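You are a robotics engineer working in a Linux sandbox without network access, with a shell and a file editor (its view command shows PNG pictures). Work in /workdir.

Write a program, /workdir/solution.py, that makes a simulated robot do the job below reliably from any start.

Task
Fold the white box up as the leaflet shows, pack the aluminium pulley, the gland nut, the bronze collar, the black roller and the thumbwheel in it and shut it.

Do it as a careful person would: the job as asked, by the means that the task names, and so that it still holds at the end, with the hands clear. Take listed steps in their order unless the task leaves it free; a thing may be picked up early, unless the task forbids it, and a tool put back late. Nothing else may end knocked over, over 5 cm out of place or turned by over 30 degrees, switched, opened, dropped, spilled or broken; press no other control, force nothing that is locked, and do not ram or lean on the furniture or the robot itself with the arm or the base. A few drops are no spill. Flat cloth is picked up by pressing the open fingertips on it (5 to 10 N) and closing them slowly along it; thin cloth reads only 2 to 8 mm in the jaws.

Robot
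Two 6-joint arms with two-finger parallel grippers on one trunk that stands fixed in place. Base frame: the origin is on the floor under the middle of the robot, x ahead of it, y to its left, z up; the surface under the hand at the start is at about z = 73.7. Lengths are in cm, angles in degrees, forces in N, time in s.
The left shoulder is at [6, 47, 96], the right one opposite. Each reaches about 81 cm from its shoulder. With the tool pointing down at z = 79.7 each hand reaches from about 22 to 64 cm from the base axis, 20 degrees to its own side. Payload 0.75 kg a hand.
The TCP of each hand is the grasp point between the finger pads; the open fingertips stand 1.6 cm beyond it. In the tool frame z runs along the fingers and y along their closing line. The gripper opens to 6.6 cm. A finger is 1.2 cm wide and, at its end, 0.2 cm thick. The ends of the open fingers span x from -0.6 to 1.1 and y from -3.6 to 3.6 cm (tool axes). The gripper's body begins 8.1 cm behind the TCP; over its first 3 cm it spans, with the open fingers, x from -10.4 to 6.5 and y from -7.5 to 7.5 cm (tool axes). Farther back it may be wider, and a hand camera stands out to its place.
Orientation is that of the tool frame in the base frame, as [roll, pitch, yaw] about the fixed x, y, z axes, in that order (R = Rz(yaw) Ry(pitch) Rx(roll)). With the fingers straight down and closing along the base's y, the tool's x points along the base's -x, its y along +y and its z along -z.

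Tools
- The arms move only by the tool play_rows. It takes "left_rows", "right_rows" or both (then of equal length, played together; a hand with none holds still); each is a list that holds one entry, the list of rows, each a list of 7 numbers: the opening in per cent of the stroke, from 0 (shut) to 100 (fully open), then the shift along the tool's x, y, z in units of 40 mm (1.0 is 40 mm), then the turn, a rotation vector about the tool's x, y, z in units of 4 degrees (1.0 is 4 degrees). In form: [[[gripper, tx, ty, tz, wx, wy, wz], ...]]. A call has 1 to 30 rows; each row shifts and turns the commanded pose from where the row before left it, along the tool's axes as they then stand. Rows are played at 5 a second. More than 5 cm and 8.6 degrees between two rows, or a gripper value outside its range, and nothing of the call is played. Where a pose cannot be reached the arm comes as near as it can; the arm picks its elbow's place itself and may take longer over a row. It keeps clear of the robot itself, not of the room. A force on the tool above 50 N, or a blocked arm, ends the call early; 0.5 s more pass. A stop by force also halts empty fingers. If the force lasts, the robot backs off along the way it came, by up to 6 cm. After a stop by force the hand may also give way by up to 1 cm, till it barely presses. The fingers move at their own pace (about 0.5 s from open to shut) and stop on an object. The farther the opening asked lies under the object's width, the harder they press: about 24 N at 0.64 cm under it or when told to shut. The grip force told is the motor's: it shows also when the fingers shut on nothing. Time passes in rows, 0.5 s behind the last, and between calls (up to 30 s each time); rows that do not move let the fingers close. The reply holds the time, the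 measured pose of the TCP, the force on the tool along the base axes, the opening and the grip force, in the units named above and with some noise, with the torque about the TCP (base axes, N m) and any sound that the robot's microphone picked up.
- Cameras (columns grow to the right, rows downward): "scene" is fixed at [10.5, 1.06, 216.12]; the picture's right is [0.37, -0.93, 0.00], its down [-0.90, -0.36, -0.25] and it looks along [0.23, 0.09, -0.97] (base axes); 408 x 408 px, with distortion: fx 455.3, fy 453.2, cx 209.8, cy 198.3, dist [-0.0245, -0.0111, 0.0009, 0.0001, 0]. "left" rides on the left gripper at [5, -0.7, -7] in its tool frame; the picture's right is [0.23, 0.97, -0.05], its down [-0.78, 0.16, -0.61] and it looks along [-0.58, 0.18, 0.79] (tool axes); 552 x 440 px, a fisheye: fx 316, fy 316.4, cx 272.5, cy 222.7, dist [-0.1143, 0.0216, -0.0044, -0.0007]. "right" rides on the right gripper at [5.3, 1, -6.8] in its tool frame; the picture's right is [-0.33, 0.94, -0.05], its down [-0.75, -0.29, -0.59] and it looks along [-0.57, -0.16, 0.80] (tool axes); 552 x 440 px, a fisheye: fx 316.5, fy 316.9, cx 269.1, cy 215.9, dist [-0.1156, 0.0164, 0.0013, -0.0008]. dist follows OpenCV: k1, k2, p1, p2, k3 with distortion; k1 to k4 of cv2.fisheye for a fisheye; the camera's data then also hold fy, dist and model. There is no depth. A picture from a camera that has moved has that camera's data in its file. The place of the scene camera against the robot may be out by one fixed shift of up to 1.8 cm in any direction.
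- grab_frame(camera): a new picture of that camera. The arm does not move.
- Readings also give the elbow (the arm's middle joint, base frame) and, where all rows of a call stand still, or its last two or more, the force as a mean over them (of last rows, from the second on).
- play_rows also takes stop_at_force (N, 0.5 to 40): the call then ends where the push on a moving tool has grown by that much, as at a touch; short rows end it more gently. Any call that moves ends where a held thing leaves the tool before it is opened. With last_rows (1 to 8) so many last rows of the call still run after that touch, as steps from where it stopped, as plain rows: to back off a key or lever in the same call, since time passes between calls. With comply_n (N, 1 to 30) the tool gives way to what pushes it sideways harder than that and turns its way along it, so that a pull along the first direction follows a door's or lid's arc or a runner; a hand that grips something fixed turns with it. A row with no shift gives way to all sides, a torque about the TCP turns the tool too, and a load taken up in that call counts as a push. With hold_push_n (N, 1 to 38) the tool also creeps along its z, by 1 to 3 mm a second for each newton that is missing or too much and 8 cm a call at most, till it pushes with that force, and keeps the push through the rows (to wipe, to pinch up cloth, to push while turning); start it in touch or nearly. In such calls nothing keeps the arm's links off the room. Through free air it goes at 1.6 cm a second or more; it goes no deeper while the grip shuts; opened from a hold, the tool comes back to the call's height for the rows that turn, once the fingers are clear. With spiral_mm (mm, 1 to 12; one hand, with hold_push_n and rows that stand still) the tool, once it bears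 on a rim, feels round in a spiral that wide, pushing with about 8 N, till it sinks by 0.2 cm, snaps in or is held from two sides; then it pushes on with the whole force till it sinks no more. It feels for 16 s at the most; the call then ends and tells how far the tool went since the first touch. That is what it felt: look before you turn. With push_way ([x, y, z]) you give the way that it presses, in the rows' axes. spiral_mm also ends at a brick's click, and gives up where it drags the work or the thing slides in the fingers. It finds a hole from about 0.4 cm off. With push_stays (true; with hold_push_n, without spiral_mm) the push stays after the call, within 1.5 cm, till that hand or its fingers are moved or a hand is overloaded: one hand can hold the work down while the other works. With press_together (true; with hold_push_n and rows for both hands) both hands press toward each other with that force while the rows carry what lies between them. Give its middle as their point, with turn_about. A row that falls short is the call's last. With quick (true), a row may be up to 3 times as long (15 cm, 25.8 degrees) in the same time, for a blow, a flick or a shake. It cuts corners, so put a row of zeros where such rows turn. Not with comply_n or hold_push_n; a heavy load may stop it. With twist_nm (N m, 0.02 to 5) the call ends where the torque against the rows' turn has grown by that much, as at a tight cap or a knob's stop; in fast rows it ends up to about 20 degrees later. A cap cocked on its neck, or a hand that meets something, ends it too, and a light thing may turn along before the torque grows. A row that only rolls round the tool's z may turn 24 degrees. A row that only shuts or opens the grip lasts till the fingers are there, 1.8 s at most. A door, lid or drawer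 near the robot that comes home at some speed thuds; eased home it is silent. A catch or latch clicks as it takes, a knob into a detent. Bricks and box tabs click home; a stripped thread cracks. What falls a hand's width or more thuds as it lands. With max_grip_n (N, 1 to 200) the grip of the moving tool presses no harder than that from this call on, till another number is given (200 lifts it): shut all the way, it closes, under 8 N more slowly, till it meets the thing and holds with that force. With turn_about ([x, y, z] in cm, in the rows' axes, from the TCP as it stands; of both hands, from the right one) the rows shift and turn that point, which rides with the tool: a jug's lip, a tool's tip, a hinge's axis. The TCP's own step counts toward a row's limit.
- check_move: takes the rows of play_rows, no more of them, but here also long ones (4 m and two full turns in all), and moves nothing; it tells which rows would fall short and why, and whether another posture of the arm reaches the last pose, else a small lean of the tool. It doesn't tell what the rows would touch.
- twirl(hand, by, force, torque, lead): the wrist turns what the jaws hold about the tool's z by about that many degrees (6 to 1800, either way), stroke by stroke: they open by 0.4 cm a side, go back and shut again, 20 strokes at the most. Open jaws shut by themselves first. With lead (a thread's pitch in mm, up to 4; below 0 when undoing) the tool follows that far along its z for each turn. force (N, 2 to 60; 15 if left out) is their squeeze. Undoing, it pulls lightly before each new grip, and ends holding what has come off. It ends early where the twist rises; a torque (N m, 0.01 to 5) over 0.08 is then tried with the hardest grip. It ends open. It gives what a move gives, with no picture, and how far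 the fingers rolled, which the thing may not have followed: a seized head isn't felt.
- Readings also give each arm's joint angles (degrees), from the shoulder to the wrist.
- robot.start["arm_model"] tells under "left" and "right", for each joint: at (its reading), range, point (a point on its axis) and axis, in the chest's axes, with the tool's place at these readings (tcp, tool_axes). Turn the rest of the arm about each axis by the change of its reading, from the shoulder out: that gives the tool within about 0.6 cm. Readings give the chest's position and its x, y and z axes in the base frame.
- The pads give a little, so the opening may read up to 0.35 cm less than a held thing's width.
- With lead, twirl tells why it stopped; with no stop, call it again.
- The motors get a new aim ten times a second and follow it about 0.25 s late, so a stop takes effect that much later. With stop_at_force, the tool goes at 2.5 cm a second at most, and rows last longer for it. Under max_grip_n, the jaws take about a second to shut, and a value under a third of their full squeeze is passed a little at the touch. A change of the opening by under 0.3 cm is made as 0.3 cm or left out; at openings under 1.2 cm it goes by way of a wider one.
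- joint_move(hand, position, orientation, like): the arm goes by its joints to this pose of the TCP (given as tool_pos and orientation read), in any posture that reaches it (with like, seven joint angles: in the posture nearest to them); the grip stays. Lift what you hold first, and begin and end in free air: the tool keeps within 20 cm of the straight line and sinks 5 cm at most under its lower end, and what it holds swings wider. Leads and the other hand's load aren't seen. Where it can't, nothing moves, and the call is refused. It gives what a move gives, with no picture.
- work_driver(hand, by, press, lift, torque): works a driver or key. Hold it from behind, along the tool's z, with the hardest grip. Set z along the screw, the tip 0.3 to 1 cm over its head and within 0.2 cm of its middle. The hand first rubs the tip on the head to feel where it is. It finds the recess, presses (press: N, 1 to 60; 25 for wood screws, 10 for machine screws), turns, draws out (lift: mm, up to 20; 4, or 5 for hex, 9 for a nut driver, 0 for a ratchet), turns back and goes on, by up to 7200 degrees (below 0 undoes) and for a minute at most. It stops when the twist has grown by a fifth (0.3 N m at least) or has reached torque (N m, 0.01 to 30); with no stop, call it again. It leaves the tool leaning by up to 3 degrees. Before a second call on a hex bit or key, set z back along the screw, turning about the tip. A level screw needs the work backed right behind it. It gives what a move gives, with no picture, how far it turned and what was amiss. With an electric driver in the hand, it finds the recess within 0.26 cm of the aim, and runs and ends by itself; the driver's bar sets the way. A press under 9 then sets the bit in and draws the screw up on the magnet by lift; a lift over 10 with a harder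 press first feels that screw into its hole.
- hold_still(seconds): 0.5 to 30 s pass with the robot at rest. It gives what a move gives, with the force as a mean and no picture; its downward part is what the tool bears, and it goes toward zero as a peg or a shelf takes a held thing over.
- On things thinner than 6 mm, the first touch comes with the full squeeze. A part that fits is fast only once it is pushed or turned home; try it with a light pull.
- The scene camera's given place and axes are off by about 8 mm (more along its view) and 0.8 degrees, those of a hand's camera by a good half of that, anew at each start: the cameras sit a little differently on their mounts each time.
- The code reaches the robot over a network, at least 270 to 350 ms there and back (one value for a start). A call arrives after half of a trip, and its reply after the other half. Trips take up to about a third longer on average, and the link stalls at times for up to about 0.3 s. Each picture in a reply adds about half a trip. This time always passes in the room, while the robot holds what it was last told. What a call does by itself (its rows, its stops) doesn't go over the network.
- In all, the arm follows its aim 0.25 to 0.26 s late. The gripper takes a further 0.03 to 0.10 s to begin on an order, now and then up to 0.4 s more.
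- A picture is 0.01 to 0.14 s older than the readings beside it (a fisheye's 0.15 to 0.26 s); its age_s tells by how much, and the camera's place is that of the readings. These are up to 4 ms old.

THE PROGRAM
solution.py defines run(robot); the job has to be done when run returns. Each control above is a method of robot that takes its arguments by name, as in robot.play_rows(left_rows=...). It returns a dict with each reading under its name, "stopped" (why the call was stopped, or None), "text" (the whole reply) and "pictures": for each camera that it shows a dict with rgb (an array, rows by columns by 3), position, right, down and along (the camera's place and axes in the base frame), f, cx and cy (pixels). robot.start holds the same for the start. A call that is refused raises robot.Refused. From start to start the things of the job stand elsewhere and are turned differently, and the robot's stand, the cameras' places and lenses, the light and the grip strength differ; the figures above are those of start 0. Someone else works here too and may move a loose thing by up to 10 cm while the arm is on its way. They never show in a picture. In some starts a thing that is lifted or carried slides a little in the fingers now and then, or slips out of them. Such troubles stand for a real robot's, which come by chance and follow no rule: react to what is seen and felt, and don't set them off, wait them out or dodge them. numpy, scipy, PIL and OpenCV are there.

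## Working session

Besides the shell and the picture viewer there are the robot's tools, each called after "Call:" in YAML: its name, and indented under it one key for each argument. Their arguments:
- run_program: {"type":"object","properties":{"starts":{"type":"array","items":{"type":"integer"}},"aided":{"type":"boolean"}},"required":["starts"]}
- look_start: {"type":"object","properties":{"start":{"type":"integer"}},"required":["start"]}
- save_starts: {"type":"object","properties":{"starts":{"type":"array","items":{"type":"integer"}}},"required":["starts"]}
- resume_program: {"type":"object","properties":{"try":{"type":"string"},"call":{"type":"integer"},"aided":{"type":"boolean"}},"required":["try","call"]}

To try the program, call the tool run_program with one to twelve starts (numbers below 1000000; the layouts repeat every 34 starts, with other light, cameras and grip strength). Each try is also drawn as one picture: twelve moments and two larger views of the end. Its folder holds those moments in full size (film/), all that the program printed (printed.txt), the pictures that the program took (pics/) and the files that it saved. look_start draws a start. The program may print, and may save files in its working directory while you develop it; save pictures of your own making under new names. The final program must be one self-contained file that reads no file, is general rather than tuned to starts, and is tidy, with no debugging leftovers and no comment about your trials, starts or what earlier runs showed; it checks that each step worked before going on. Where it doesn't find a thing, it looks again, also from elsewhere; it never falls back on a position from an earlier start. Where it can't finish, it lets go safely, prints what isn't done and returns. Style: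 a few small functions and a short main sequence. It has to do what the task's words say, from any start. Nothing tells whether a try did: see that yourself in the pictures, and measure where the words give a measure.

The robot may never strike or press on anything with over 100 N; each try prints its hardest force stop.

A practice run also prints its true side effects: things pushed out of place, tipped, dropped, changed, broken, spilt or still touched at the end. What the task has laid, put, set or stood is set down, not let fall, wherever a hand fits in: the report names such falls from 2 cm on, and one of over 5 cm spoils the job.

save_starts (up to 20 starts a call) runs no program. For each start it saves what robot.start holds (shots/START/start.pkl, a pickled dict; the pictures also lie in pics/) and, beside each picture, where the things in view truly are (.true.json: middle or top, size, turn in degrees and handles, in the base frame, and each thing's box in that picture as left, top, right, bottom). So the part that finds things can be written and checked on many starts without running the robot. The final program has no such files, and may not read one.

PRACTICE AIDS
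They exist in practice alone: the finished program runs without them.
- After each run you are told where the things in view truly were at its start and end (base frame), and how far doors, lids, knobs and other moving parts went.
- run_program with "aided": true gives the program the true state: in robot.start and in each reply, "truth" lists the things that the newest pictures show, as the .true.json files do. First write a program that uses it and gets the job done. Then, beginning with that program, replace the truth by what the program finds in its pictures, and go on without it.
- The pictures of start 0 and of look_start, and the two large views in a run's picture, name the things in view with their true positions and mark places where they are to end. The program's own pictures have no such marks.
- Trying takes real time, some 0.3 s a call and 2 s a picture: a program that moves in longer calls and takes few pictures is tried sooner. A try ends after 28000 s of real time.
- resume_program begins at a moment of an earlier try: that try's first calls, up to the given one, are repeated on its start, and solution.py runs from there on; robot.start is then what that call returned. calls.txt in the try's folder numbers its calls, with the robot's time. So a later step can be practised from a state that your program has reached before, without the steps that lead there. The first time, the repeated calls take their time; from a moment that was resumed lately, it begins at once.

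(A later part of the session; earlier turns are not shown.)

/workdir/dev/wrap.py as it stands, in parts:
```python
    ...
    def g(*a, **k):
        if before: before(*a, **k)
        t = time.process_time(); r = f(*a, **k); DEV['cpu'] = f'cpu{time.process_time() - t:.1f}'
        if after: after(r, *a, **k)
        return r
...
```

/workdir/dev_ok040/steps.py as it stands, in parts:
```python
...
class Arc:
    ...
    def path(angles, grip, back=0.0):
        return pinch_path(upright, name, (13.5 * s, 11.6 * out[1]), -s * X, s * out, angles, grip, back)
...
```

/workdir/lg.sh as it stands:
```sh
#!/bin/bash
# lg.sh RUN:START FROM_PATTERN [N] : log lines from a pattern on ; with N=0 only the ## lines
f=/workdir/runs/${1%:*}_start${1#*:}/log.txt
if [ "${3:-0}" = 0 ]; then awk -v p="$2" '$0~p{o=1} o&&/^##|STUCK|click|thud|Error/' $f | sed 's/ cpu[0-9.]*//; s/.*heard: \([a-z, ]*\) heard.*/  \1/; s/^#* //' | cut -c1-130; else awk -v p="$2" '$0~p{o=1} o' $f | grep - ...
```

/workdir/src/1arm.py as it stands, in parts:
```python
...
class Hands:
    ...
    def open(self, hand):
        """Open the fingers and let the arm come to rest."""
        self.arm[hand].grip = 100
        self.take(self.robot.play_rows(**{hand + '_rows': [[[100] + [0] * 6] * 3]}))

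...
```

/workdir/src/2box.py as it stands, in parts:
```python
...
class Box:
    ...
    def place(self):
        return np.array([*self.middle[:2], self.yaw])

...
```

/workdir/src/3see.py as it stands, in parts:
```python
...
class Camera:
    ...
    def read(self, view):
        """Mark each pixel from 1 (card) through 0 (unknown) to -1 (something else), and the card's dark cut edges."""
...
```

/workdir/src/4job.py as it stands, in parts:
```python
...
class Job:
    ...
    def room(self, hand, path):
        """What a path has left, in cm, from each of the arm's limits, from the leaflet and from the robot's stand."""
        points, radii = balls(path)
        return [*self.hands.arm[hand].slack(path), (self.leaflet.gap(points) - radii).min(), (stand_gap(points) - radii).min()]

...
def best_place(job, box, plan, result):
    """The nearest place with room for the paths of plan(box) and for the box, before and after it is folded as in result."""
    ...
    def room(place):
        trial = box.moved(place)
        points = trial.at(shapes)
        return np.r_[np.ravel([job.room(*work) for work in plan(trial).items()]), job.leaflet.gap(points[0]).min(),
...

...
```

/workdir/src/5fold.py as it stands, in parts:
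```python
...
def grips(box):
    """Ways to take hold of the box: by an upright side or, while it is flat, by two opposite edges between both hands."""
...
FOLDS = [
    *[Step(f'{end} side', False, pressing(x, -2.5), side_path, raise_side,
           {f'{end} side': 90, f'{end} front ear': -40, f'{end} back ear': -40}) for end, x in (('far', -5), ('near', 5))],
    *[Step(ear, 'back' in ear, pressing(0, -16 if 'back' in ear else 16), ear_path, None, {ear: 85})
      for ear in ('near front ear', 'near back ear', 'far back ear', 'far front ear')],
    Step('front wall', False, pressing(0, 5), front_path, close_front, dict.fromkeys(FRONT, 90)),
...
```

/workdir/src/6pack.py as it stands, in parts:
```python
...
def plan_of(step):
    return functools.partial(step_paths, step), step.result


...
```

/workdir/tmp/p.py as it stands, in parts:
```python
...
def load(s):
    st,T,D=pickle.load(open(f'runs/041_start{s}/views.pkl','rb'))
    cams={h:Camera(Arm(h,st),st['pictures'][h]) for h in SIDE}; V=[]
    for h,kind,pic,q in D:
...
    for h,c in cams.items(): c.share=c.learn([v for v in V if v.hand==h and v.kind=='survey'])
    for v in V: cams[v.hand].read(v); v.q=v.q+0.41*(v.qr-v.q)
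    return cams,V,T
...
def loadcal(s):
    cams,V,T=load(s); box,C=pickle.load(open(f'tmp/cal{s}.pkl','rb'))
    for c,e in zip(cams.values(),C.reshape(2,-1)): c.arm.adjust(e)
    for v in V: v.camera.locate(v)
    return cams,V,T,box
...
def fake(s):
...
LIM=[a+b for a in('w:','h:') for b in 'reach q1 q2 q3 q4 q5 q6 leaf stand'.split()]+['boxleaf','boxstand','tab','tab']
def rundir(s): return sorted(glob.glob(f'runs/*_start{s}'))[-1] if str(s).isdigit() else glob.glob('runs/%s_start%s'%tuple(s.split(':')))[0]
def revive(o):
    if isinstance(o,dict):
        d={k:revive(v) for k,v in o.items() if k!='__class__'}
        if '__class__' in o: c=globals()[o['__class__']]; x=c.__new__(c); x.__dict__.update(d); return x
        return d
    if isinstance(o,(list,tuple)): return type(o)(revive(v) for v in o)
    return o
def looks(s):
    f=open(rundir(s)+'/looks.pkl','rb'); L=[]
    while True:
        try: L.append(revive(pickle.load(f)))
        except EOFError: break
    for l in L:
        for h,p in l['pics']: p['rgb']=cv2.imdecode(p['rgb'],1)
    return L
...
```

```bash
cd /workdir && cat src/2box.py src/4job.py
```

```text
# ---- The box ----

def mirrored(half):
    return half + [(-x, y) for x, y in half[::-1]]


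def rim(corners, step=3):
    """Points round a polygon, at most a step apart."""
    return np.concatenate([np.linspace(a, b, int(np.linalg.norm(b - a) / step) + 1, endpoint=False)
                           for a, b in zip(np.array(corners), np.roll(corners, -1, axis=0))])


# The blank in cm from the middle of its floor, x away from the robot and y toward the lid.
# Each panel: its parent, a point on its crease, the way from the crease outward, its outline.
PANELS = {
    'floor': (None, None, None, mirrored([(10.15, -8.15), (10.15, 8.15)])),
    'front wall': ('floor', (0, -8.15), -Y, mirrored([(10.3, -13.25), (10.3, -8.15)])),
    'wall top': ('front wall', (0, -13.25), -Y, mirrored([(10.0, -13.93), (10.0, -13.25)])),
    'inner wall': ('wall top', (0, -13.93), -Y, mirrored(
        [(4.0, -18.85), (4.1, -19.1), (7.3, -19.1), (7.4, -18.85), (9.7, -18.85), (9.95, -13.93)])),
    'back wall': ('floor', (0, 8.15), Y, mirrored([(10.15, 8.15), (10.15, 13.26)])),
    'lid': ('back wall', (0, 13.26), Y, mirrored([(9.8, 13.26), (9.8, 28.58)])),
    'flap': ('lid', (0, 28.58), Y, mirrored([(9.2, 28.58), (8.2, 32.8)])),
}
for name, s in (('near', -1), ('far', 1)):
    PANELS[name + ' side'] = ('floor', (10.15 * s, 0), s * X, [
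        (s * x, y) for x, y in [(10.15, -7.83), (15.27, -7.83), (15.27, 7.83), (10.15, 7.83)]])
    PANELS[name + ' front ear'] = (name + ' side', (12.7 * s, -7.83), -Y, [
        (s * x, y) for x, y in [(10.4, -13.7), (14.1, -13.7), (15.1, -11.9), (15.1, -7.83), (10.4, -7.83)]])
    PANELS[name + ' back ear'] = (name + ' side', (12.7 * s, 7.83), Y, [
        (s * x, y) for x, y in [(10.4, 7.83), (15.1, 7.83), (15.1, 11.8), (14.1, 13.55), (10.4, 13.55)]])
    PANELS[name + ' wing'] = ('lid', (9.7 * s, 22.3), s * X, [
        (s * x, y) for x, y in [(9.7, 13.7), (11.5, 14.6), (13, 16.25), (14.1, 18.55), (14.1, 26.3), (9.7, 27.8)]])
OUTLINE = mirrored([
    (4.0, -18.85), (4.1, -19.1), (7.3, -19.1), (7.4, -18.85), (9.7, -18.85), (9.95, -13.7), (14.1, -13.7), (15.1, -11.9),
    (15.1, -7.83), (15.27, -7.83), (15.27, 7.83), (15.1, 7.83), (15.1, 11.8), (14.1, 13.55), (9.7, 13.55), (11.5, 14.6),
    (13, 16.25), (14.1, 18.55), (14.1, 26.3), (9.7, 27.8), (9.7, 28.58), (9.2, 28.58), (8.2, 32.8)])
HALF_CARD = 0.15
RIMS = {name: rim([(x, y, 0) for x, y in panel[3]]) for name, panel in PANELS.items()}
CUTS = {name: points[cdist(points[:, :2], rim(OUTLINE, 0.1)).min(axis=1) < 0.1]
        for name in PANELS for points in [rim(RIMS[name], 0.7)]}


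class Box:
    """Where the blank lies and how far each of its creases is folded, in degrees."""

    def __init__(self, middle, yaw):
        self.middle, self.yaw = np.array(middle, float), yaw
        self.way = 1.0 if np.cos(yaw) > 0 else -1.0
        self.lid_hand, self.front_hand = list(SIDE)[::int(self.way)]
        self.fold = {name: 0.0 for name in PANELS}

    def axes(self):
        return turn(Z, self.yaw) * [self.way, 1, 1]

    def at(self, point):
        return self.middle + np.asarray(point) @ self.axes().T

    def local(self, point):
        return (point - self.middle) @ self.axes()

    def holds(self, point):
        return np.all(np.abs(self.local(point)[:2]) < [9.5, 7.2])

    def folded(self, name, flat, **fold):
        """Points of a panel, given as they lie in the flat blank, in the floor's axes."""
        parent, crease, out, _ = PANELS[name]
        if parent is None:
            return np.asarray(flat, float)
        crease, angle = np.array([*crease, 0]), np.radians(fold.get(name, self.fold[name]))
        return self.folded(parent, crease + (flat - crease) @ turn((out[1], -out[0], 0), angle).T, **fold)

    def faces(self):
        """For each panel: points round its rim, and its normal."""
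        for name, rim in RIMS.items():
            points = self.at(self.folded(name, np.r_[rim, [rim[0] + Z]]))
            yield points[:-1], points[-1] - points[0]

    def points(self):
        return np.concatenate([points for points, _ in self.faces()])

    def cuts(self):
        """Points along the card's cut edges."""
        return self.at(np.concatenate([self.folded(name, points) for name, points in CUTS.items()]))

    def place(self):
        return np.array([*self.middle[:2], self.yaw])

    def moved(self, place, fold=()):
        """The same box at another place (x, y, yaw), with some folds changed."""
        box = copy.copy(self)
        box.middle, box.yaw, box.fold = np.array([*place[:2], self.middle[2]]), place[2], self.fold | dict(fold)
        return box


# ---- Finding things and finding room ----

# First views of the table: the fingertips' x and y, and how far the fingers lean ahead and inward.
SURVEY = [(28, 46, -3, 0), (42, 44, 15, 0), (40, 18, 28, 10), (33, 15, 6, 12), (29, 14, -8, 8)]


def stand_gap(points):
    return ((points - [STAND_EDGE, 0, STAND_TOP]) @ np.array([X, unit([0.15, 0, 1])]).T).max(axis=1)


def leaning(way, tilt):
    return way * sind(tilt) - Z * cosd(tilt)


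def outward(hand, point):
    return unit((point - SHOULDER[hand]) * [1, 1, 0])


def nearer_hand(point):
    return 'left' if point[1] > 0 else 'right'


class Job:
    """The hands, and what their cameras have found of the box, the parts, the table and the leaflet."""

    def __init__(self, robot):
        self.robot, self.hands, self.done = robot, Hands(robot, self.free_air), set()
        self.box = self.leaflet = self.table = self.ground = self.parts = None
        self.camera = {hand: Camera(arm, self.picture(hand)) for hand, arm in self.hands.arm.items()}

    def picture(self, hand):
        return self.robot.grab_frame(camera=hand)['pictures'][hand]

    def snap(self, hand, to):
        self.hands.go(hand, to)
        self.hands.open(hand)
        return self.camera[hand].view(self.picture(hand))

    def room(self, hand, path):
        """What a path has left, in cm, from each of the arm's limits, from the leaflet and from the robot's stand."""
        points, radii = balls(path)
        return [*self.hands.arm[hand].slack(path), (self.leaflet.gap(points) - radii).min(), (stand_gap(points) - radii).min()]

    def free_air(self, points):
        gaps = [stand_gap(points)]
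        if self.leaflet:
            gaps += [self.leaflet.gap(points), cdist(points, self.box.points()).min(axis=1), points[:, 2] - self.box.middle[2] - 2]
        return np.min(gaps, axis=0)

    def survey_views(self, shift=0):
        views = {}
        for hand, s in SIDE.items():
            self.hands.park(OTHER[hand])
            views[hand] = [self.snap(hand, dict(tip=np.array([x, s * (y + shift), 106.0]),
                                                R=frame([sind(ahead), -s * sind(inward), -1], -X)))
                           for x, y, ahead, inward in SURVEY]
            self.hands.park(hand)
        return views

    def close_poses(self, hand, count=6):
        """Poses that look at the blank from close by, with the arm's joints as different as they can be."""
        chance, arm, camera, poses = np.random.default_rng(0), self.hands.arm[hand], self.camera[hand], []
        for x, y, swing, tilt, roll in chance.uniform([-4, -5, -1, 5, -2.3], [4, 18, 1, 55, 2.3], (500, 5)):
            target = self.box.at([x, y, 0])
            way = turn(Z, swing) @ outward(hand, target)
            R = frame(leaning(way, tilt), -way) @ turn(Z, roll)
            to = dict(tip=target - R @ (28 * camera.aim + camera.mount.place), R=R)
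            if to['tip'][2] > target[2] + 11 and min(self.room(hand, [to])) > 3 and self.leaflet.gap(to['tip'][None]) > 18:
                poses.append((arm.joints_for(**to), to))
        chosen = poses[:1]
        while len(chosen) < min(count, len(poses)):
            chosen.append(max(poses, key=lambda pose: min(np.linalg.norm(pose[0] - q) for q, _ in chosen)))
        return [to for _, to in sorted(chosen, key=lambda pose: pose[0][5])]

    def study(self, views):
        for hand, own in views.items():
            if self.camera[hand].learn(own) < 0.7:
                raise Stuck(f'the {hand} camera does not show its fingers')
        return [self.camera[hand].read(view) for hand, own in views.items() for view in own]

    def survey(self, attempt):
        """Find everything on the table, and calibrate the arms against the flat blank."""
        taken, arms = self.survey_views(2 * attempt), self.hands.arm.values()
        views = self.study(taken)
        self.box = find_blank(views, 74)
        errors = calibrate(arms, views, self.box, np.zeros(22), (40, 30, 20, 12, 6, 3))
        self.leaflet = Leaflet(views, self.box)
        for hand in SIDE:
            taken[hand] = taken[hand] + [self.snap(hand, to) for to in self.close_poses(hand)]
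            self.hands.park(hand)
        calibrate(arms, self.study(taken), self.box, errors, (30, 15, 8, 4, 3, 3))
        self.leaflet, self.table = Leaflet(views, self.box), find_table(views, self.box)
        self.ground = self.box.middle[2] - HALF_CARD
        self.parts = find_parts(views, [48, 0, self.ground], (30, 62), 0.2)

    def lookout(self, hand, target, height):
        """The steepest view of a point from a height for which the hand has room."""
        camera, (tip, R) = self.camera[hand], self.hands.arm[OTHER[hand]].goal
        others = balls([dict(tip=tip, R=R)]), (self.box.points(), 0)

        def pose(tilt):
            R = frame(leaning(outward(hand, target), tilt), -X)
            sight = R @ camera.aim
            return dict(tip=target + sight * height / sight[2] - R @ camera.mount.place, R=R)
        return max(map(pose, range(0, 50, 5)),
                   key=lambda to: min(2, *self.room(hand, [to]), *[gap(balls([to]), other) - 4 for other in others]))

    def view_of(self, hand, target, height):
        return self.camera[hand].read(self.snap(hand, self.lookout(hand, target, height)))

    def view_of_box(self, hand):
        return self.view_of(hand, self.box.at([0, 12 if hand == self.box.lid_hand else -2, 0]), 41)

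    def look(self, hoped=()):
        """Find the box again with both hands' cameras, and how far some folds have come that were hoped for."""
        views = []
        for hand in SIDE:
            self.hands.park(OTHER[hand])
            views.append(self.view_of_box(hand))
            self.hands.park(hand)
        loose = [name for name in ('back wall', 'lid') if self.box.fold[name]]
        guesses = [{name: share * hoped[name] for name in hoped} for share in (1, 0.6, 0.3) if hoped] + [{}]
        fits = [track(views, self.leaflet, self.box.moved(self.box.place(), guess), loose, hoped) for guess in guesses]
        self.box = max(fits, key=lambda fit: fit[1])[0]
        return views

    def glance(self, hand):
        """Find the box again while the other hand holds it."""
        before = self.box.middle
        self.box = track([self.view_of_box(hand)], self.leaflet, self.box)[0]
        if np.linalg.norm(self.box.middle - before) > 1.5:
            raise Stuck('the box has moved')

    def find_part(self, name):
        """Look at a part from close by; if it is not where it was, look over the whole table."""
        for shift in (0, 5, 10):
            if name in self.parts:
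                spot = self.parts.pop(name)
                self.hands.park(OTHER[nearer_hand(spot)])
                self.parts |= find_parts([self.view_of(nearer_hand(spot), spot, 27)], spot, (12, 12), 0.33)
                if name in self.parts:
                    return self.parts[name]
            views = [self.camera[hand].read(view) for hand, own in self.survey_views(shift).items() for view in own]
            self.parts |= find_parts(views, [48, 0, self.ground], (30, 62), 0.2)
        raise Unseen(f'the {name} is not to be seen')


def best_place(job, box, plan, result):
    """The nearest place with room for the paths of plan(box) and for the box, before and after it is folded as in result."""
    shapes = box.local(np.array([box.points(), box.moved(box.place(), result).points()]))
    nearest = np.where(shapes[..., 2].max(axis=0) > 1, STAND_EDGE, STAND_EDGE - 6)
    on_table = [[-9.5 if result.get('lid', 0) > 80 else -4, y, 0] for y in (-6, 8)]

    def room(place):
        trial = box.moved(place)
        points = trial.at(shapes)
        return np.r_[np.ravel([job.room(*work) for work in plan(trial).items()]), job.leaflet.gap(points[0]).min(),
                     (points[..., 0] - nearest).min(), job.table.inside(trial.at(on_table))]

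    def settle(first):
        def cramp(d):
            left = room(here + d * scale)
            return np.r_[np.minimum(left - 2.2, 0), 3 * np.minimum(left - 0.8, 0), 0.04 * d]
        place = here + least_squares(cramp, first, ftol=0.01, x_scale=5).x * scale
        return place, room(place).min()
    here, scale = box.place(), np.array([1, 1, 0.05])
    best = here, room(here).min()
    for first in ([0, 0, 0], [0, -10, 6], [0, 10, -6], [0, -10, -6], [0, 10, 6]):
        if best[1] < 0.9:
            found = settle(first)
            best = found if found[1] > best[1] + 0.3 else best
    DEV['room'] = room(best[0])  # dev
    return best[0]


def toward_box(box, hand):
    return -Y if hand == box.lid_hand else Y


def waypoint(box, point, z, x, grip=100, finger=0 * X, push=0 * X):
    """Puts the lowest corner of the fingertips, or of the pad on the side `finger`, at a point of the box."""
    A = box.axes()
    R = frame(A @ z, A @ x)
    corner = -0.49 * np.clip(R[2, 0] * 5, -1, 1) * R[:, 0] + np.sign(R[:, 1] @ A @ finger) * 0.033 * grip * R[:, 1]
    return dict(tip=box.at(point) - corner, R=R, grip=grip, push=A @ push)


def hold_path(box, hand, spot, force=33):
    """Down from above until the fingertips press on a spot of the blank; steeper and wider between upright walls."""
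    walled = box.fold['front wall'] > 45 and hand == box.front_hand
    distance = np.linalg.norm((box.at([*spot, 0]) - SHOULDER[hand])[:2])
    way, tilt = toward_box(box, hand), min(20 if walled else 38, np.interp(distance, [35, 54], [0, 38]))
    return [waypoint(box, [*spot, z], leaning(way, tilt), -way, grip=100 if walled else 50, push=-f * Z)
            for z, f in ((10, 0), (0.7, 0), (HALF_CARD, force))]
```

```bash
cd /workdir && cat src/6pack.py; cat tmp/p.py; cat dry.sh; ls runs/063_start130; ./lg.sh 063:130 'room|place|slide|way' 40
```

```text
# ---- Packing, and the job as a whole ----

PACKING_TILT = 18
ATTEMPTS = 5


def grasp_pose(spot, heading, tilt, height=0.0):
    """Fingers on both sides of a part at a spot, leaning toward a heading."""
    way = X * cosd(heading) + Y * sind(heading)
    return dict(tip=spot + (height + 0.35 + 0.49 * abs(sind(tilt))) * Z + 0.8 * sind(tilt) * way, R=frame(leaning(way, tilt), -way))


def heading_of(way):
    return np.degrees(np.arctan2(way[1], way[0]))


def best_heading(job, hand, name, spot, tilt):
    """The heading at which the open hand has room round a part at a spot on the table, or None."""
    others = [(job.box.points(), 0.5)] + [([at + Z], PARTS[other][0] + 0.3) for other, at in job.parts.items() if other != name]

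    def room(heading):
        path = [grasp_pose(spot, heading, tilt, height) for height in (0, 4, 9)]
        return min(1.5, *job.room(hand, path), *[gap(balls(path), other) for other in others])
    heading = max(heading_of(outward(hand, spot)) + np.array(sorted(range(-90, 91, 15), key=abs)), key=room)
    return heading if room(heading) > 0.2 else None


def carry_path(job, source, target, tilt):
    """Up from one grasp (spot and heading), just over whatever of the box lies between, and down to another."""
    line, points = np.linspace(np.r_[source], np.r_[target], 16), job.box.points()
    tops = (points[:, 2] - np.maximum(cdist(line[:, :2], points[:, :2]) - 9, 0)).max(axis=1, initial=job.ground)
    return ([grasp_pose(*source, tilt)] + [grasp_pose(p[:3], p[3], tilt, top + 3 - p[2]) for p, top in zip(line, tops)]
            + [grasp_pose(*target, tilt, 1.5), grasp_pose(*target, tilt)])


def move_part(job, hand, name, path):
    """Carry a part along a path; if the hand is stopped on the way, it goes back with the part."""
    hands, arm = job.hands, job.hands.arm[hand]
    first, last = (to | dict(tip=to['tip'] + 9 * Z, grip=100) for to in (path[0], path[-1]))
    hands.run_path(hand, [first, path[0] | dict(grip=100, pause=0), path[0] | dict(grip=0, pause=0.8)])
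    try:
        if not -0.6 < arm.width - 2 * PARTS[name][0] < 1.3:
            raise Stuck(f'the {name} is not well between the fingers')
        hands.follow(hand, path[1:-1] + [path[-1] | dict(grip=0, pause=0.4)], step=2.5)
        if arm.pose()[0][2] - arm.goal[0][2] > PART_HEIGHT + 0.5:
            raise Stuck(f'the {name} does not come down in its place')
    except Stuck:
        if arm.width > 1:
            hands.run_path(hand, path[cdist([arm.pose()[0]], [to['tip'] for to in path[:-2]]).argmin()::-1])
            hands.open(hand)
        raise
    finally:
        job.parts[name] = np.r_[arm.pose()[0][:2], job.ground]
    hands.move(hand, grip=min(100, (arm.width + 1.1) / 0.066), wait=4)
    hands.move(hand, tip=last['tip'])


def work_area(job, plans):
    """The ground that the box and the low parts of the hands will sweep in some plans, each with its folds."""
    box, points = job.box, []
    for plan, result in plans:
        place = best_place(job, box, plan, result)
        points += [box.moved(p).points() for p in np.linspace(box.place(), place, 3)]
        middles, radii = balls(sum(plan(box.moved(place)).values(), []))
        points.append(middles[middles[:, 2] - radii < job.ground + 3])
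        box = box.moved(place, result)
    return Area(np.concatenate(points))


def set_aside(job, _, name, area):
    """Put a part down within easy reach and well clear of an area."""
    spot = job.find_part(name)
    hand, spots = nearer_hand(spot), level(job.ground, GRID[::4, ::4]).reshape(-1, 3)
    apart = cdist(spots, [SHOULDER[hand] * [1, 1, 0.77]] + [at for other, at in job.parts.items() if other != name])
    spots = spots[(job.table.inside(spots) > 4.5) & (job.leaflet.gap(spots) > 7) & (apart.min(axis=1) > 7.5)
                  & (apart[:, 0] < 61) & (spots[:, 0] > 27)]
    spots = spots[np.argsort(np.maximum(area.inside(spots), -12) + 0.05 * np.linalg.norm(spots - spot, axis=1))]
    for tilt in (PACKING_TILT, 5, 30, -10, 42, -25):
        heading = best_heading(job, hand, name, spot, tilt)
        for target in spots[:40 * (heading is not None)]:
            end = best_heading(job, hand, name, target, tilt)
            if end is not None and min(job.room(hand, path := carry_path(job, (spot, heading), (target, end), tilt))) > 0.2:
                move_part(job, hand, name, path)
                return job.hands.park(hand)
    raise Stuck(f'the {name} cannot be taken where it lies')


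def make_room(job, attempt, plans):
    """Set parts aside and slide the box till the first of the plans can be carried out."""
    if attempt:
        job.look(plans[0][1])
    for _ in range(6):
        area, margin = work_area(job, plans[:1]), 4.5 + 0.2 * np.ptp(job.box.points()[:, 2])
        in_way = [name for name, spot in job.parts.items() if name not in job.done and area.inside([spot]) > -margin]
        for name in in_way:
            persist(job, set_aside, name, work_area(job, plans))
        place = best_place(job, job.box, *plans[0])
        if np.all(place == job.box.place()):
            return
        slide_box(job, place)
        job.look()


def persist(job, action, *details):
    """Try action(job, attempt, ...) again, from parked hands, when it gets stuck."""
    for attempt in range(ATTEMPTS):
        try:
            return action(job, attempt, *details)
        except (Stuck, job.robot.Refused):
            log('   STUCK', sys.exc_info()[1])  # dev
            job.hands.retreat()
            if attempt == ATTEMPTS - 1:
                raise


def seat(box, hand, name):
    return box.at([*PARTS[name][3], HALF_CARD]), heading_of(box.axes() @ toward_box(box, hand))


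def packing_paths(box):
    return {hand: [grasp_pose(*seat(box, hand, name), PACKING_TILT, height) for name in PARTS
                   for height in (0, 19 if hand == box.lid_hand else 10)] for hand in SIDE}


def put_in_box(job, attempt, name, spot):
    """Carry a part from a spot to its seat, by way of an easier spot if need be, and see that it is there."""
    if best_heading(job, nearer_hand(spot), name, spot, PACKING_TILT) is None:
        if job.box.holds(spot):
            return
        set_aside(job, attempt, name, Area(job.box.points()))
        spot = job.find_part(name)
    hand = nearer_hand(spot)
    heading = best_heading(job, hand, name, spot, PACKING_TILT)
    if heading is None:
        raise Stuck(f'the {name} cannot be taken where it lies')
    path = carry_path(job, (spot, heading), seat(job.box, hand, name), PACKING_TILT)
    move_part(job, hand, name, path)
    job.hands.play({hand: [path[-3]]})
    job.hands.park(hand)
    seen = find_parts(job.look(), job.box.middle, (10, 10), 0.2)
    if name not in seen or not job.box.holds(seen[name]):
        raise Stuck(f'the {name} does not show in the box')


def pack(job, attempt, name):
    """A part that left the fingers inside the box and shows nowhere else is taken to be hidden in it."""
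    if attempt:
        job.look()
    let_go_inside = attempt and name in job.parts and job.box.holds(job.parts[name])
    try:
        spot = job.find_part(name)
        if np.linalg.norm(spot - job.box.at([*PARTS[name][3], 0])) > 1.5:
            put_in_box(job, attempt, name, spot)
    except Unseen:
        if not let_go_inside:
            raise
    job.done.add(name)


def plan_of(step):
    return functools.partial(step_paths, step), step.result


def fold(job, attempt, step, *later):
    """Do a step of the leaflet. It gets stuck unless the fingers feel the card come along."""
    hands, hand = job.hands, worker(step, job.box)
    make_room(job, attempt, [plan_of(s) for s in (step, *later)])
    hands.run_path(OTHER[hand], step.hold(job.box, OTHER[hand]))
    job.glance(hand)
    hands.go(hand, step.path(job.box, step.name)[0])
    if step.work:
        step.work(job, step.name, attempt)
    else:
        hands.follow(hand, step.path(job.box, step.name))
    hands.park(hand)
    hands.let_go(OTHER[hand])
    job.box.fold |= step.result
    job.look(step.result if step is SHUT else ())
    if step is SHUT and sum(job.box.fold[name] for name in step.result) < 168:
        raise Stuck('the lid does not stay shut')
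    job.done.add(step.name)


def run(robot):
    job, steps = Job(robot), FOLDS + [SHUT]
    try:
        persist(job, Job.survey)
        for i in range(len(FOLDS)):
            persist(job, fold, *steps[i:])
        persist(job, make_room, [(packing_paths, {}), plan_of(SHUT)])
        for name in PARTS:
            persist(job, pack, name)
        persist(job, fold, SHUT)
    except (Stuck, robot.Refused) as trouble:
        left = [name for name in (*(step.name for step in FOLDS), *PARTS, SHUT.name) if name not in job.done]
        print(f'Stopped because {trouble}. Not folded, packed or shut: {", ".join(left)}.')
import pickle,sys,time,glob,os
os.chdir('/workdir')
for f in sorted(glob.glob('src/[1-9]*.py'))+['dev/devlog.py']: exec(compile(open(f).read(),f,'exec'))
def log(*a): print(*a)
STARTS=[1,7,9,10,13,14,17,23,29,30,31,33]
def load(s):
    st,T,D=pickle.load(open(f'runs/041_start{s}/views.pkl','rb'))
    cams={h:Camera(Arm(h,st),st['pictures'][h]) for h in SIDE}; V=[]
    for h,kind,pic,q in D:
        v=cams[h].view(pic); v.kind=kind; v.hand=h; v.qr=q; V.append(v)
    for h,c in cams.items(): c.share=c.learn([v for v in V if v.hand==h and v.kind=='survey'])
    for v in V: cams[v.hand].read(v); v.q=v.q+0.41*(v.qr-v.q)
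    return cams,V,T
def grey(a,lo=-1,hi=1): return np.clip((a-lo)/(hi-lo)*255,0,255).astype(np.uint8)
def sheet(ims,n,name='tmp/v.png'):
    ims=list(ims); ims+=[ims[0]*0]*(-len(ims)%n); im=np.vstack([np.hstack(ims[i:i+n]) for i in range(0,len(ims),n)])
    cv2.imwrite(name,im[...,::-1] if im.ndim==3 else im)
def loadcal(s):
    cams,V,T=load(s); box,C=pickle.load(open(f'tmp/cal{s}.pkl','rb'))
    for c,e in zip(cams.values(),C.reshape(2,-1)): c.arm.adjust(e)
    for v in V: v.camera.locate(v)
    return cams,V,T,box
def truepos(T,box,n):
    b=T['white box']; return box.middle+turn(Z,box.yaw-np.radians(b['yaw']))@(np.array(T[n]['centre'])-b['centre'])

def fake(s):
    name=f'tmp/lay{s}.pkl'
    if not os.path.exists(name):
        cams,V,T,box=loadcal(s); S=[v for v in V if v.kind=='survey']; g=box.middle[2]-.15
        pickle.dump(dict(box=box,leaflet=Leaflet(S,box),table=find_table(S,box),ground=g,parts=find_parts(S,[48,0,g],(30,62),.2)),open(name,'wb'))
    job=Job.__new__(Job); job.__dict__.update(pickle.load(open(name,'rb')))
    class R: start=pickle.load(open(f'shots/{s}/start.pkl','rb'))
    job.hands=Hands(R,job.free_air); job.camera={h:Camera(a,R.start['pictures'][h]) for h,a in job.hands.arm.items()}
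    return job
LIM=[a+b for a in('w:','h:') for b in 'reach q1 q2 q3 q4 q5 q6 leaf stand'.split()]+['boxleaf','boxstand','tab','tab']

def rundir(s): return sorted(glob.glob(f'runs/*_start{s}'))[-1] if str(s).isdigit() else glob.glob('runs/%s_start%s'%tuple(s.split(':')))[0]
def revive(o):
    if isinstance(o,dict):
        d={k:revive(v) for k,v in o.items() if k!='__class__'}
        if '__class__' in o: c=globals()[o['__class__']]; x=c.__new__(c); x.__dict__.update(d); return x
        return d
    if isinstance(o,(list,tuple)): return type(o)(revive(v) for v in o)
    return o
def looks(s):
    f=open(rundir(s)+'/looks.pkl','rb'); L=[]
    while True:
        try: L.append(revive(pickle.load(f)))
        except EOFError: break
    for l in L:
        for h,p in l['pics']: p['rgb']=cv2.imdecode(p['rgb'],1)
    return L
def true_names(box):
    a, b = ('near', 'far') if box.way > 0 else ('far', 'near')
    return {n.replace('lid wing', 'wing').replace('lid flap', 'flap').replace('left', a).replace('right', b): k for n, k in SHORT.items()}
def resurvey(l):
    pics=list(l['pics']); job=Job.__new__(Job); job.camera=l['camera']
    class H: arm={h:c.arm for h,c in job.camera.items()}; park=staticmethod(lambda *a:0)
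    job.hands=H
    for a in H.arm.values(): a.adjust(np.zeros(11))
    P={h:[p for g,p in pics if g==h][1:] for h in SIDE}
    job.snap=lambda h,to: job.camera[h].view(P[h].pop(0)); job.close_poses=lambda h:[0]*len(P[h])
    job.survey(); return job
def session(s):
    L=looks(s); name=rundir(s)+'/job.pkl'
    if os.path.exists(name): job=pickle.load(open(name,'rb'))
    else: job=Job.__new__(Job); job.__dict__.update(L[0]['state']); job.camera=L[0]['camera']
    t0,b0=L[0]['truth'].get('box'),job.box
    for l in L[1:]:
        l['views']=[job.camera[h].read(job.camera[h].view(p)) for h,p in l['pics'][-{'look':2}.get(l['kind'],1):]]
        if t0:
            t=l['truth']['box']; d=b0.yaw-np.radians(t0[3]); p=b0.middle+turn(Z,d)@(np.array(t[:3])-t0[:3])
            l['true']=b0.moved([*p[:2],b0.yaw+np.radians((t[3]-t0[3]+180)%360-180)],{n:l['truth'][k] for n,k in true_names(b0).items()})
    return job,L[1:]
def draw(v,boxes,card=False):
    im=np.ascontiguousarray(np.dstack([grey(v.card)]*3) if card else v.rgb.astype(np.uint8))
    for b,c in zip(boxes,[(0,255,0),(255,0,0),(0,0,255)]):
        for p,n in b.faces(): cv2.polylines(im,[np.round(v.pixels(p)*16).astype(np.int32)],True,c,1,cv2.LINE_AA,4)
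    return im
#!/bin/bash
cd /workdir; for s in ${@:-1 7 9 10 13 14 17 23 29 30 31 33}; do echo $s; done | OMP_NUM_THREADS=1 xargs -P 4 -I{} sh -c 'python dev/dry.py {} > tmp/dry{}.txt 2>&1'
for s in ${@:-1 7 9 10 13 14 17 23 29 30 31 33}; do awk -v s=$s 'BEGIN{printf "%s", s} /STEP/{printf " %s%s%s:", substr($4,1,1), substr($5,1,1), substr($6,1,1)} /slide/{printf "s"; if($NF<1) printf "%s", $NF} / move /{printf "m"} /STUCK|CRASH|Error/{printf "(%s)", substr($0,9,50)} /END/{printf " %s", $2} END{print ""}' tmp/dry$s.txt; done
calls.txt
film
film.png
log.txt
looks.pkl
pics
printed.txt
rec.pkl
solution.py
## 154 slide [33.6 -9.0 12.9] room 2.1
   grip room [-3.11 -3.11 -3.11 -3.11 -3.11 -3.11] ['right', 'left']
   STUCK the left arm finds no way to [20.4 27.8 83.6]
## 175 look p28 box[37.9 3.4 35.3] Rs=1 cpu2.3
## 175 slide [34.0 -7.4 9.2] room 2.2
   grip room [-3. -3. -3. -3. -3. -3.] ['right', 'left']
180 r[0.0 -16.3 10.3] e[0.09 -0.11 0.66] F[-14 -11 1] w6.6
   STUCK the left arm finds no way to [20.5 27.8 83.6]
182 r[-2.0 -17.2 18.8] e[-0.21 0.19 -0.83] F[2 2 -5] w6.6
185 r[-35.0 -33.0 30.6] e[0.38 0.17 0.22] F[6 2 3] w6.6
## 197 look p30 box[37.8 3.4 35.5] Rs=2 cpu2.2
## 197 slide [33.6 -9.0 12.9] room 2.1
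   grip room [-3.18 -3.18 -3.18 -3.18 -3.18 -3.18] ['right', 'left']
202 r[-0.0 -16.3 10.3] e[0.08 -0.19 0.64] F[-13 -11 2] w6.6
   STUCK the left arm finds no way to [20.3 27.8 83.6]
204 r[-2.1 -17.3 18.8] e[-0.20 0.19 -0.83] F[-1 1 -5] w6.6
206 r[-35.1 -33.0 30.7] e[0.39 0.21 0.26] F[6 2 4] w6.6
## 219 look p32 box[37.9 3.4 35.3] Rs=2 cpu2.0
## 219 slide [34.0 -7.4 9.2] room 2.2
   grip room [-3. -3. -3. -3. -3. -3.] ['right', 'left']
223 r[-0.1 -16.3 10.3] e[0.06 -0.18 0.64] F[-13 -10 1] w6.6
   STUCK the left arm finds no way to [20.5 27.8 83.6]
226 r[-2.1 -17.3 18.8] e[-0.20 0.17 -0.87] F[-1 -0 -6] w6.6
228 r[-35.0 -33.1 30.6] e[0.41 0.18 0.19] F[7 1 3] w6.6
## 240 look p34 box[37.9 3.4 35.3] Rs=0 cpu2.2
## 240 slide [34.0 -7.4 9.2] room 2.2
   grip room [-3. -3. -3. -3. -3. -3.] ['right', 'left']
245 r[-0.0 -16.3 10.3] e[0.09 -0.19 0.66] F[-14 -11 0] w6.6
   STUCK the left arm finds no way to [20.5 27.8 83.6]
248 r[-1.9 -17.3 19.1] e[-0.08 0.25 -0.59] F[11 9 -0] w6.6
250 r[-35.0 -33.1 30.6] e[0.37 0.21 0.22] F[6 1 3] w6.6
### 250 END
```

View /workdir/runs/063_start130/film.png

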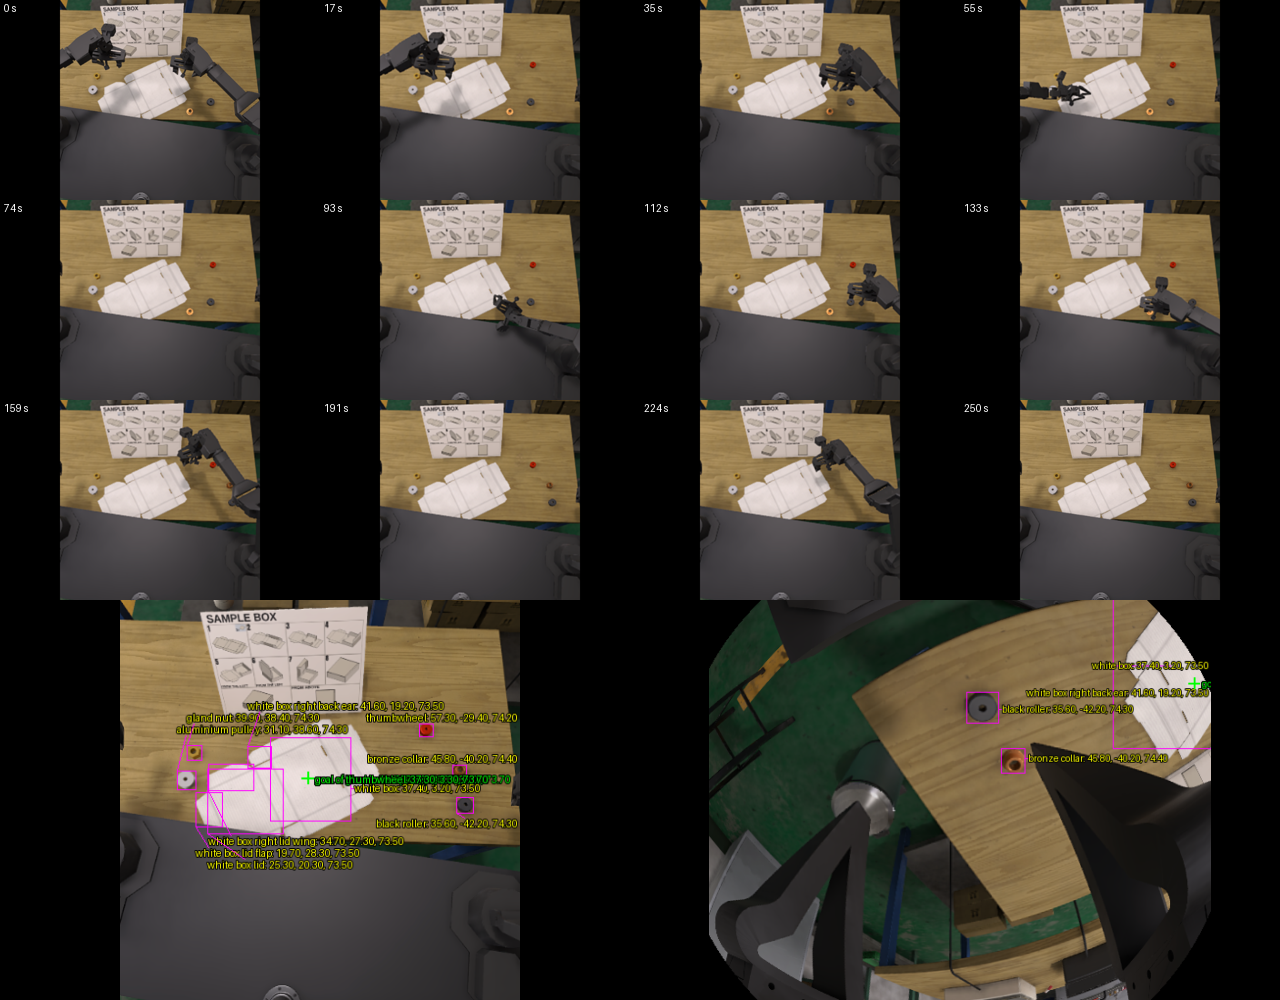

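```bash
cd /workdir && cat dev/dry.py; ls -d runs/*_start1[0-3][0-9] | sed 's/runs\///' | tr '\n' ' '; for d in runs/0{54,57,63}_start*; do test -f $d/looks.pkl && echo -n "ok "; done
```

```text
import sys
exec(open('/workdir/tmp/p.py').read())
LAY={s:fake(s) for s in (list(map(int,sys.argv[1:])) or STARTS)}
class Dry:
    class Refused(Exception): pass
    def __init__(s,n):
        s.start=pickle.load(open(f'/workdir/shots/{n}/start.pkl','rb')); s.start.pop('truth',0); s.q={h:np.radians(np.delete(s.start[h+'_joint angles'],2)) for h in SIDE}; s.t=0; s.calls=0; s.pics=0; s.w=dict.fromkeys(SIDE,6.6)
    def rep(s):
        r=dict(s.start); r['time_s']=s.t; r['text']='left_'; s.calls+=1
        for h,q in s.q.items():
            p,R=chain(h,q)[2:]; r[h+'_tool_pos']=p-R@TIP; r[h+'_orientation']=Rot.from_matrix(R).as_euler('xyz',degrees=True); r[h+'_joint angles']=np.degrees(np.insert(q,2,0)); r[h+'_width']=s.w[h]
        return r
    def joint_move(s,hand,position,orientation,like):
        R=Rot.from_euler('xyz',orientation,degrees=True).as_matrix(); q=solve_joints(hand,position+R@TIP,R); q=q+gravity_torque(hand,q)/STIFFNESS
        job=DEV.get('job')
        if job:
            path=[dict(zip(('tip','R'),chain(hand,a)[2:])) for a in np.linspace(s.q[hand],q,14)]; o=balls([dict(zip(('tip','R'),chain(OTHER[hand],s.q[OTHER[hand]])[2:]))])
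            g=np.array([(gap(B,(job.box.points(),0)),(job.leaflet.gap(B[0])-B[1]).min(),gap(B,o)) for B in map(lambda t:balls([t]),path)])
            if g.min()<1: log('   swing',hand,vec(path[0]['tip'],0),vec(path[-1]['tip'],0),'box/leaf/other',vec(g.min(axis=0),1),g.argmin(axis=0))
        s.q[hand]=q; s.t+=2; return s.rep()
    def play_rows(s,**k):
        for h in s.q:
            if h+'_rows' in k:
                rows=k[h+'_rows'][0]; assert 0<len(rows)<=30; s.q[h]=DEV['H'].arm[h].aim; s.w[h]=max(rows[-1][0]*.066,DEV.get('held',.2)); n=len(rows)
        s.t+=.9+n/5; return s.rep()
    def grab_frame(s,camera): s.pics+=1; return s.start
def survey(job,*a):
    job.__dict__.update({k:v for k,v in LAY[S].__dict__.items() if k not in('hands','camera')}); DEV['job']=job; DEV['real']=dict(job.parts)
    job.survey_views()
    for h in SIDE: print('close',len([job.snap(h,to) for to in job.close_poses(h)])); job.hands.park(h)
Job.survey=survey; Camera.read=lambda s,v:v
track=lambda views,leaflet,box,*a:(box,0)
find_parts=lambda views,middle,span,least:{n:p for n,p in DEV['real'].items() if np.all(np.abs(p-middle)[:2]<span)}
exec(open('dev/wrap.py').read())
wrap(G,'move_part',lambda job,hand,name,path:DEV.update(held=2*PARTS[name][0]),lambda r,job,hand,name,path:(DEV.update(held=.2),DEV['real'].update({name:np.r_[path[-1]['tip'][:2],job.ground]})))
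wrap(G,'latch_inner_wall',lambda job:DEV.update(held=.8),lambda r,job:(DEV.update(held=.2),setattr(job.hands,'clicks',job.hands.clicks+2)))
real_over=fold_over; fold_over=lambda *a:real_over(*a)+10
def log(*a):
    a=' '.join(map(str,a))
    if not any(w in a for w in(' look ',' glance ',' part ')): print(a)
for S in LAY:
    DEV.clear(); DEV.update(dry=1,quiet=1); print('=====',S); d=Dry(S); run(d); print('calls',d.calls,'pics',d.pics)
054_start100 054_start101 054_start102 054_start103 054_start104 054_start105 054_start106 054_start107 054_start108 054_start109 054_start110 054_start111 055_start103 056_start111 057_start112 057_start113 057_start114 057_start115 057_start116 057_start117 057_start118 057_start119 057_start120 057_start121 057_start122 057_start123 058_start121 059_start121 060_start122 061_start122 062_start117 063_start124 063_start125 063_start126 063_start127 063_start128 063_start129 063_start130 063_start131 063_start132 063_start133 063_start134 063_start135 ok ok ok ok ok ok ok ok ok ok ok ok ok ok ok ok ok ok ok ok ok ok ok ok ok ok ok ok ok ok ok ok ok ok ok ok 
```

```bash
cd /workdir && python - <<'E'
import re
s=open('tmp/p.py').read()
s=s.replace("""    if not os.path.exists(name):
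        cams,V,T,box=loadcal(s)""","""    if not os.path.exists(name) and s>=100:
        run='054' if s<112 else '057' if s<124 else '063' if s<136 else None
        st=revive(pickle.load(open(rundir(f'{run}:{s}' if run else s)+'/looks.pkl','rb')))['state']
        pickle.dump({k:st[k] for k in ('box','leaflet','table','ground','parts')},open(name,'wb'))
    if not os.path.exists(name):
        cams,V,T,box=loadcal(s)""").replace("open(f'shots/{s}/start.pkl','rb'))\n    job.hands","open(f'shots/{s if s<100 else 1}/start.pkl','rb'))\n    job.hands")
open('tmp/p.py','w').write(s)
s=open('dev/dry.py').read()
s=s.replace("f'/workdir/shots/{n}/start.pkl'","f'/workdir/shots/{n if n<100 else 1}/start.pkl'")
open('dev/dry.py','w').write(s)
E
cat > tmp/g1.py <<'E'
exec(open('/workdir/tmp/p.py').read())
np.set_printoptions(precision=1,suppress=True,linewidth=200)
for s in range(100,136):
    try: job=fake(s)
    except Exception as e: print(s,'ERR',e); continue
    b=job.box; place=best_place(job,b,*plan_of(FOLDS[0]))
    r=[np.array([job.room(*w) for w in g.items()]) for g in grips(b)]
    print(s,s%34,np.r_[b.middle[:2],np.degrees(b.yaw)],'->',np.r_[place[:2],np.degrees(place[2])],' '.join('%5.1f%s'%(x.min(),LIM[x.argmin()].replace('w:','F').replace('h:','L')[:3]) for x in r), len(job.parts))
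E
python tmp/g1.py
```

```text
Traceback (most recent call last):
  File "/workdir/tmp/g1.py", line 6, in <module>
    b=job.box; place=best_place(job,b,*plan_of(FOLDS[0]))
                     ~~~~~~~~~~^^^^^^^^^^^^^^^^^^^^^^^^^^
  File "src/4job.py", line 169, in best_place
    best = here, room(here).min()
                 ~~~~^^^^^^
  File "src/4job.py", line 160, in room
    (points[..., 0] - nearest).min(), job.table.inside(trial.at(on_table))]
                                      ~~~~~~~~~~~~~~~~^^^^^^^^^^^^^^^^^^^^
  File "src/3see.py", line 238, in inside
    return -(np.array(points)[:, :2] @ self.sides[:, :2].T + self.sides[:, 2]).max(axis=1)
                                       ^^^^^^^^^^
AttributeError: 'Area' object has no attribute 'sides'
```

```bash
cd /workdir && sed -n 225,300p src/3see.py; python - <<'E'
exec(open('/workdir/tmp/p.py').read())
for s in (100,112,124):
    j=fake(s); print(s,{k:np.shape(v) for k,v in j.table.__dict__.items()},{k:np.shape(v) for k,v in j.leaflet.__dict__.items()},list(j.box.__dict__),list(j.parts), list(j.box.fold))
E
```

```text
        weight = sample(view.camera.clear, pixels) * (40 * (view.place[2] - points[0, 0, 2]) / away ** 2) ** 3
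        total = total + weight[..., None] * show(np.log((sample(view.rgb, pixels) + 10) / (view.camera.wood_rgb + 10)))
        weights = weights + weight[..., None]
    return total / weights


class Area:
    """The convex piece of ground that some points span."""

    def __init__(self, points):
        self.sides = ConvexHull(points[:, :2]).equations

    def inside(self, points):
        return -(np.array(points)[:, :2] @ self.sides[:, :2].T + self.sides[:, 2]).max(axis=1)


def find_table(views, box):
    r, g, b = mosaic(views, level(box.middle[2]), lambda colours: colours + 1).transpose(2, 0, 1) - 1
    wood = (np.abs(r - g) < 0.12) & (np.abs(g - b) < 0.2) & (g > -0.6) & (GRID[..., 0] < 85)
    return Area(GRID[cv2.morphologyEx(wood.astype(np.uint8), cv2.MORPH_OPEN, disc(8)) > 0])


# For each part: the radii of its top face's rim and of its hole, its colour against the wood, and its seat in the box.
PARTS = {
    'aluminium pulley': (2.52, 0.5, (0, 0.2, 0.45), (-4.3, -3.5)),
    'gland nut': (1.75, 0.82, (0, 0, -0.3), (-4.8, 4.3)),
    'bronze collar': (1.35, 0.9, (0, -0.25, -0.35), (4.9, 4.3)),
    'black roller': (2.07, 0.37, (-0.8, -0.6, -0.3), (4.6, -3.7)),
    'thumbwheel': (1.77, 0.35, (0, -1, -0.9), (0.3, 0.7)),
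}
PART_HEIGHT = 1.8


def with_edges(colours):
    """Colours followed by their edges, which are vectors at twice the edge's direction."""
    dy, dx = np.gradient(colours, axis=(0, 1))
    edges = np.sum((dx + 1j * dy) ** 2, axis=2)
    edges /= cv2.dilate(np.abs(edges), disc(1)) + 0.005
    return np.dstack([colours, edges.real, edges.imag])


def find_parts(views, middle, span, least):
    """Where the parts' rims, holes and colours show within a span round a point of the ground."""
    x, y = np.meshgrid(*[np.arange(-s - 3, s + 3, 0.15) for s in span])
    points = middle + level(PART_HEIGHT, np.dstack([x, y]))
    picture, offsets = mosaic(views, points, with_edges), np.add.outer(*np.outer([1j, 1], np.arange(-20, 21) * 0.15)) + 1e-9

    def ring(radius):
        weight = np.exp(-((np.abs(offsets) - radius) / 0.12) ** 2)
        return weight / weight.sum()

    def roundness(radius):
        kernel = ring(radius) * offsets / offsets.conj()
        return np.maximum(cv2.filter2D(picture[..., 3], -1, kernel.real) + cv2.filter2D(picture[..., 4], -1, kernel.imag), 0)

    def score(outer, hole, colour, _):
        off = cv2.filter2D(picture[..., :3], -1, ring((outer + hole) / 2)) - colour
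        return np.cbrt(roundness(outer) ** 2 * roundness(hole)) / (1 + 2 * off.var(axis=2) + 0.3 * off.mean(axis=2) ** 2)
    scores, found = np.array([score(*part) for part in PARTS.values()]), {}
    DEV['scores'] = scores.copy(), points, roundness  # dev
    while scores.max() > least:
        k, i, j = np.unravel_index(scores.argmax(), scores.shape)
        found[list(PARTS)[k]] = points[i, j] - PART_HEIGHT * Z
        scores[k] = scores[:, np.hypot(x - x[i, j], y - y[i, j]) < 3] = 0
    return found


def track(views, leaflet, box, loose=(), doubtful=()):
    """The box moved, and its loose panels turned, till its silhouettes cover the most card and the least else."""
    cards = [view.card * (1 - leaflet.mask(view)) for view in views]
    names = list(dict.fromkeys([*doubtful, *loose]))
    place, angles = box.place(), np.array([box.fold[name] for name in names])

    def posed(x):
        return box.moved(place + x[:3] * [1, 1, 0.06], zip(names, angles + 8 * x[3:]))

100 {'hull': (19, 1, 2)} {'axes': (3, 3), 'foot': (3,)} ['middle', 'yaw', 'way', 'lid_hand', 'front_hand', 'fold'] ['black roller', 'aluminium pulley', 'thumbwheel', 'gland nut', 'bronze collar'] ['floor', 'front wall', 'wall top', 'inner wall', 'back wall', 'lid', 'flap', 'near side', 'near front ear', 'near back ear', 'near wing', 'far side', 'far front ear', 'far back ear', 'far wing']
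112 {'hull': (26, 1, 2)} {'axes': (3, 3), 'foot': (3,)} ['middle', 'yaw', 'way', 'lid_hand', 'front_hand', 'fold'] ['aluminium pulley', 'black roller', 'gland nut', 'thumbwheel', 'bronze collar'] ['floor', 'front wall', 'wall top', 'inner wall', 'back wall', 'lid', 'flap', 'near side', 'near front ear', 'near back ear', 'near wing', 'far side', 'far front ear', 'far back ear', 'far wing']
124 {'sides': (19, 3)} {'axes': (3, 3), 'foot': (3,)} ['middle', 'yaw', 'way', 'lid_hand', 'front_hand', 'fold'] ['thumbwheel', 'black roller', 'aluminium pulley', 'gland nut', 'bronze collar'] ['floor', 'front wall', 'wall top', 'inner wall', 'back wall', 'lid', 'flap', 'near side', 'near front ear', 'near back ear', 'near wing', 'far side', 'far front ear', 'far back ear', 'far wing']
```

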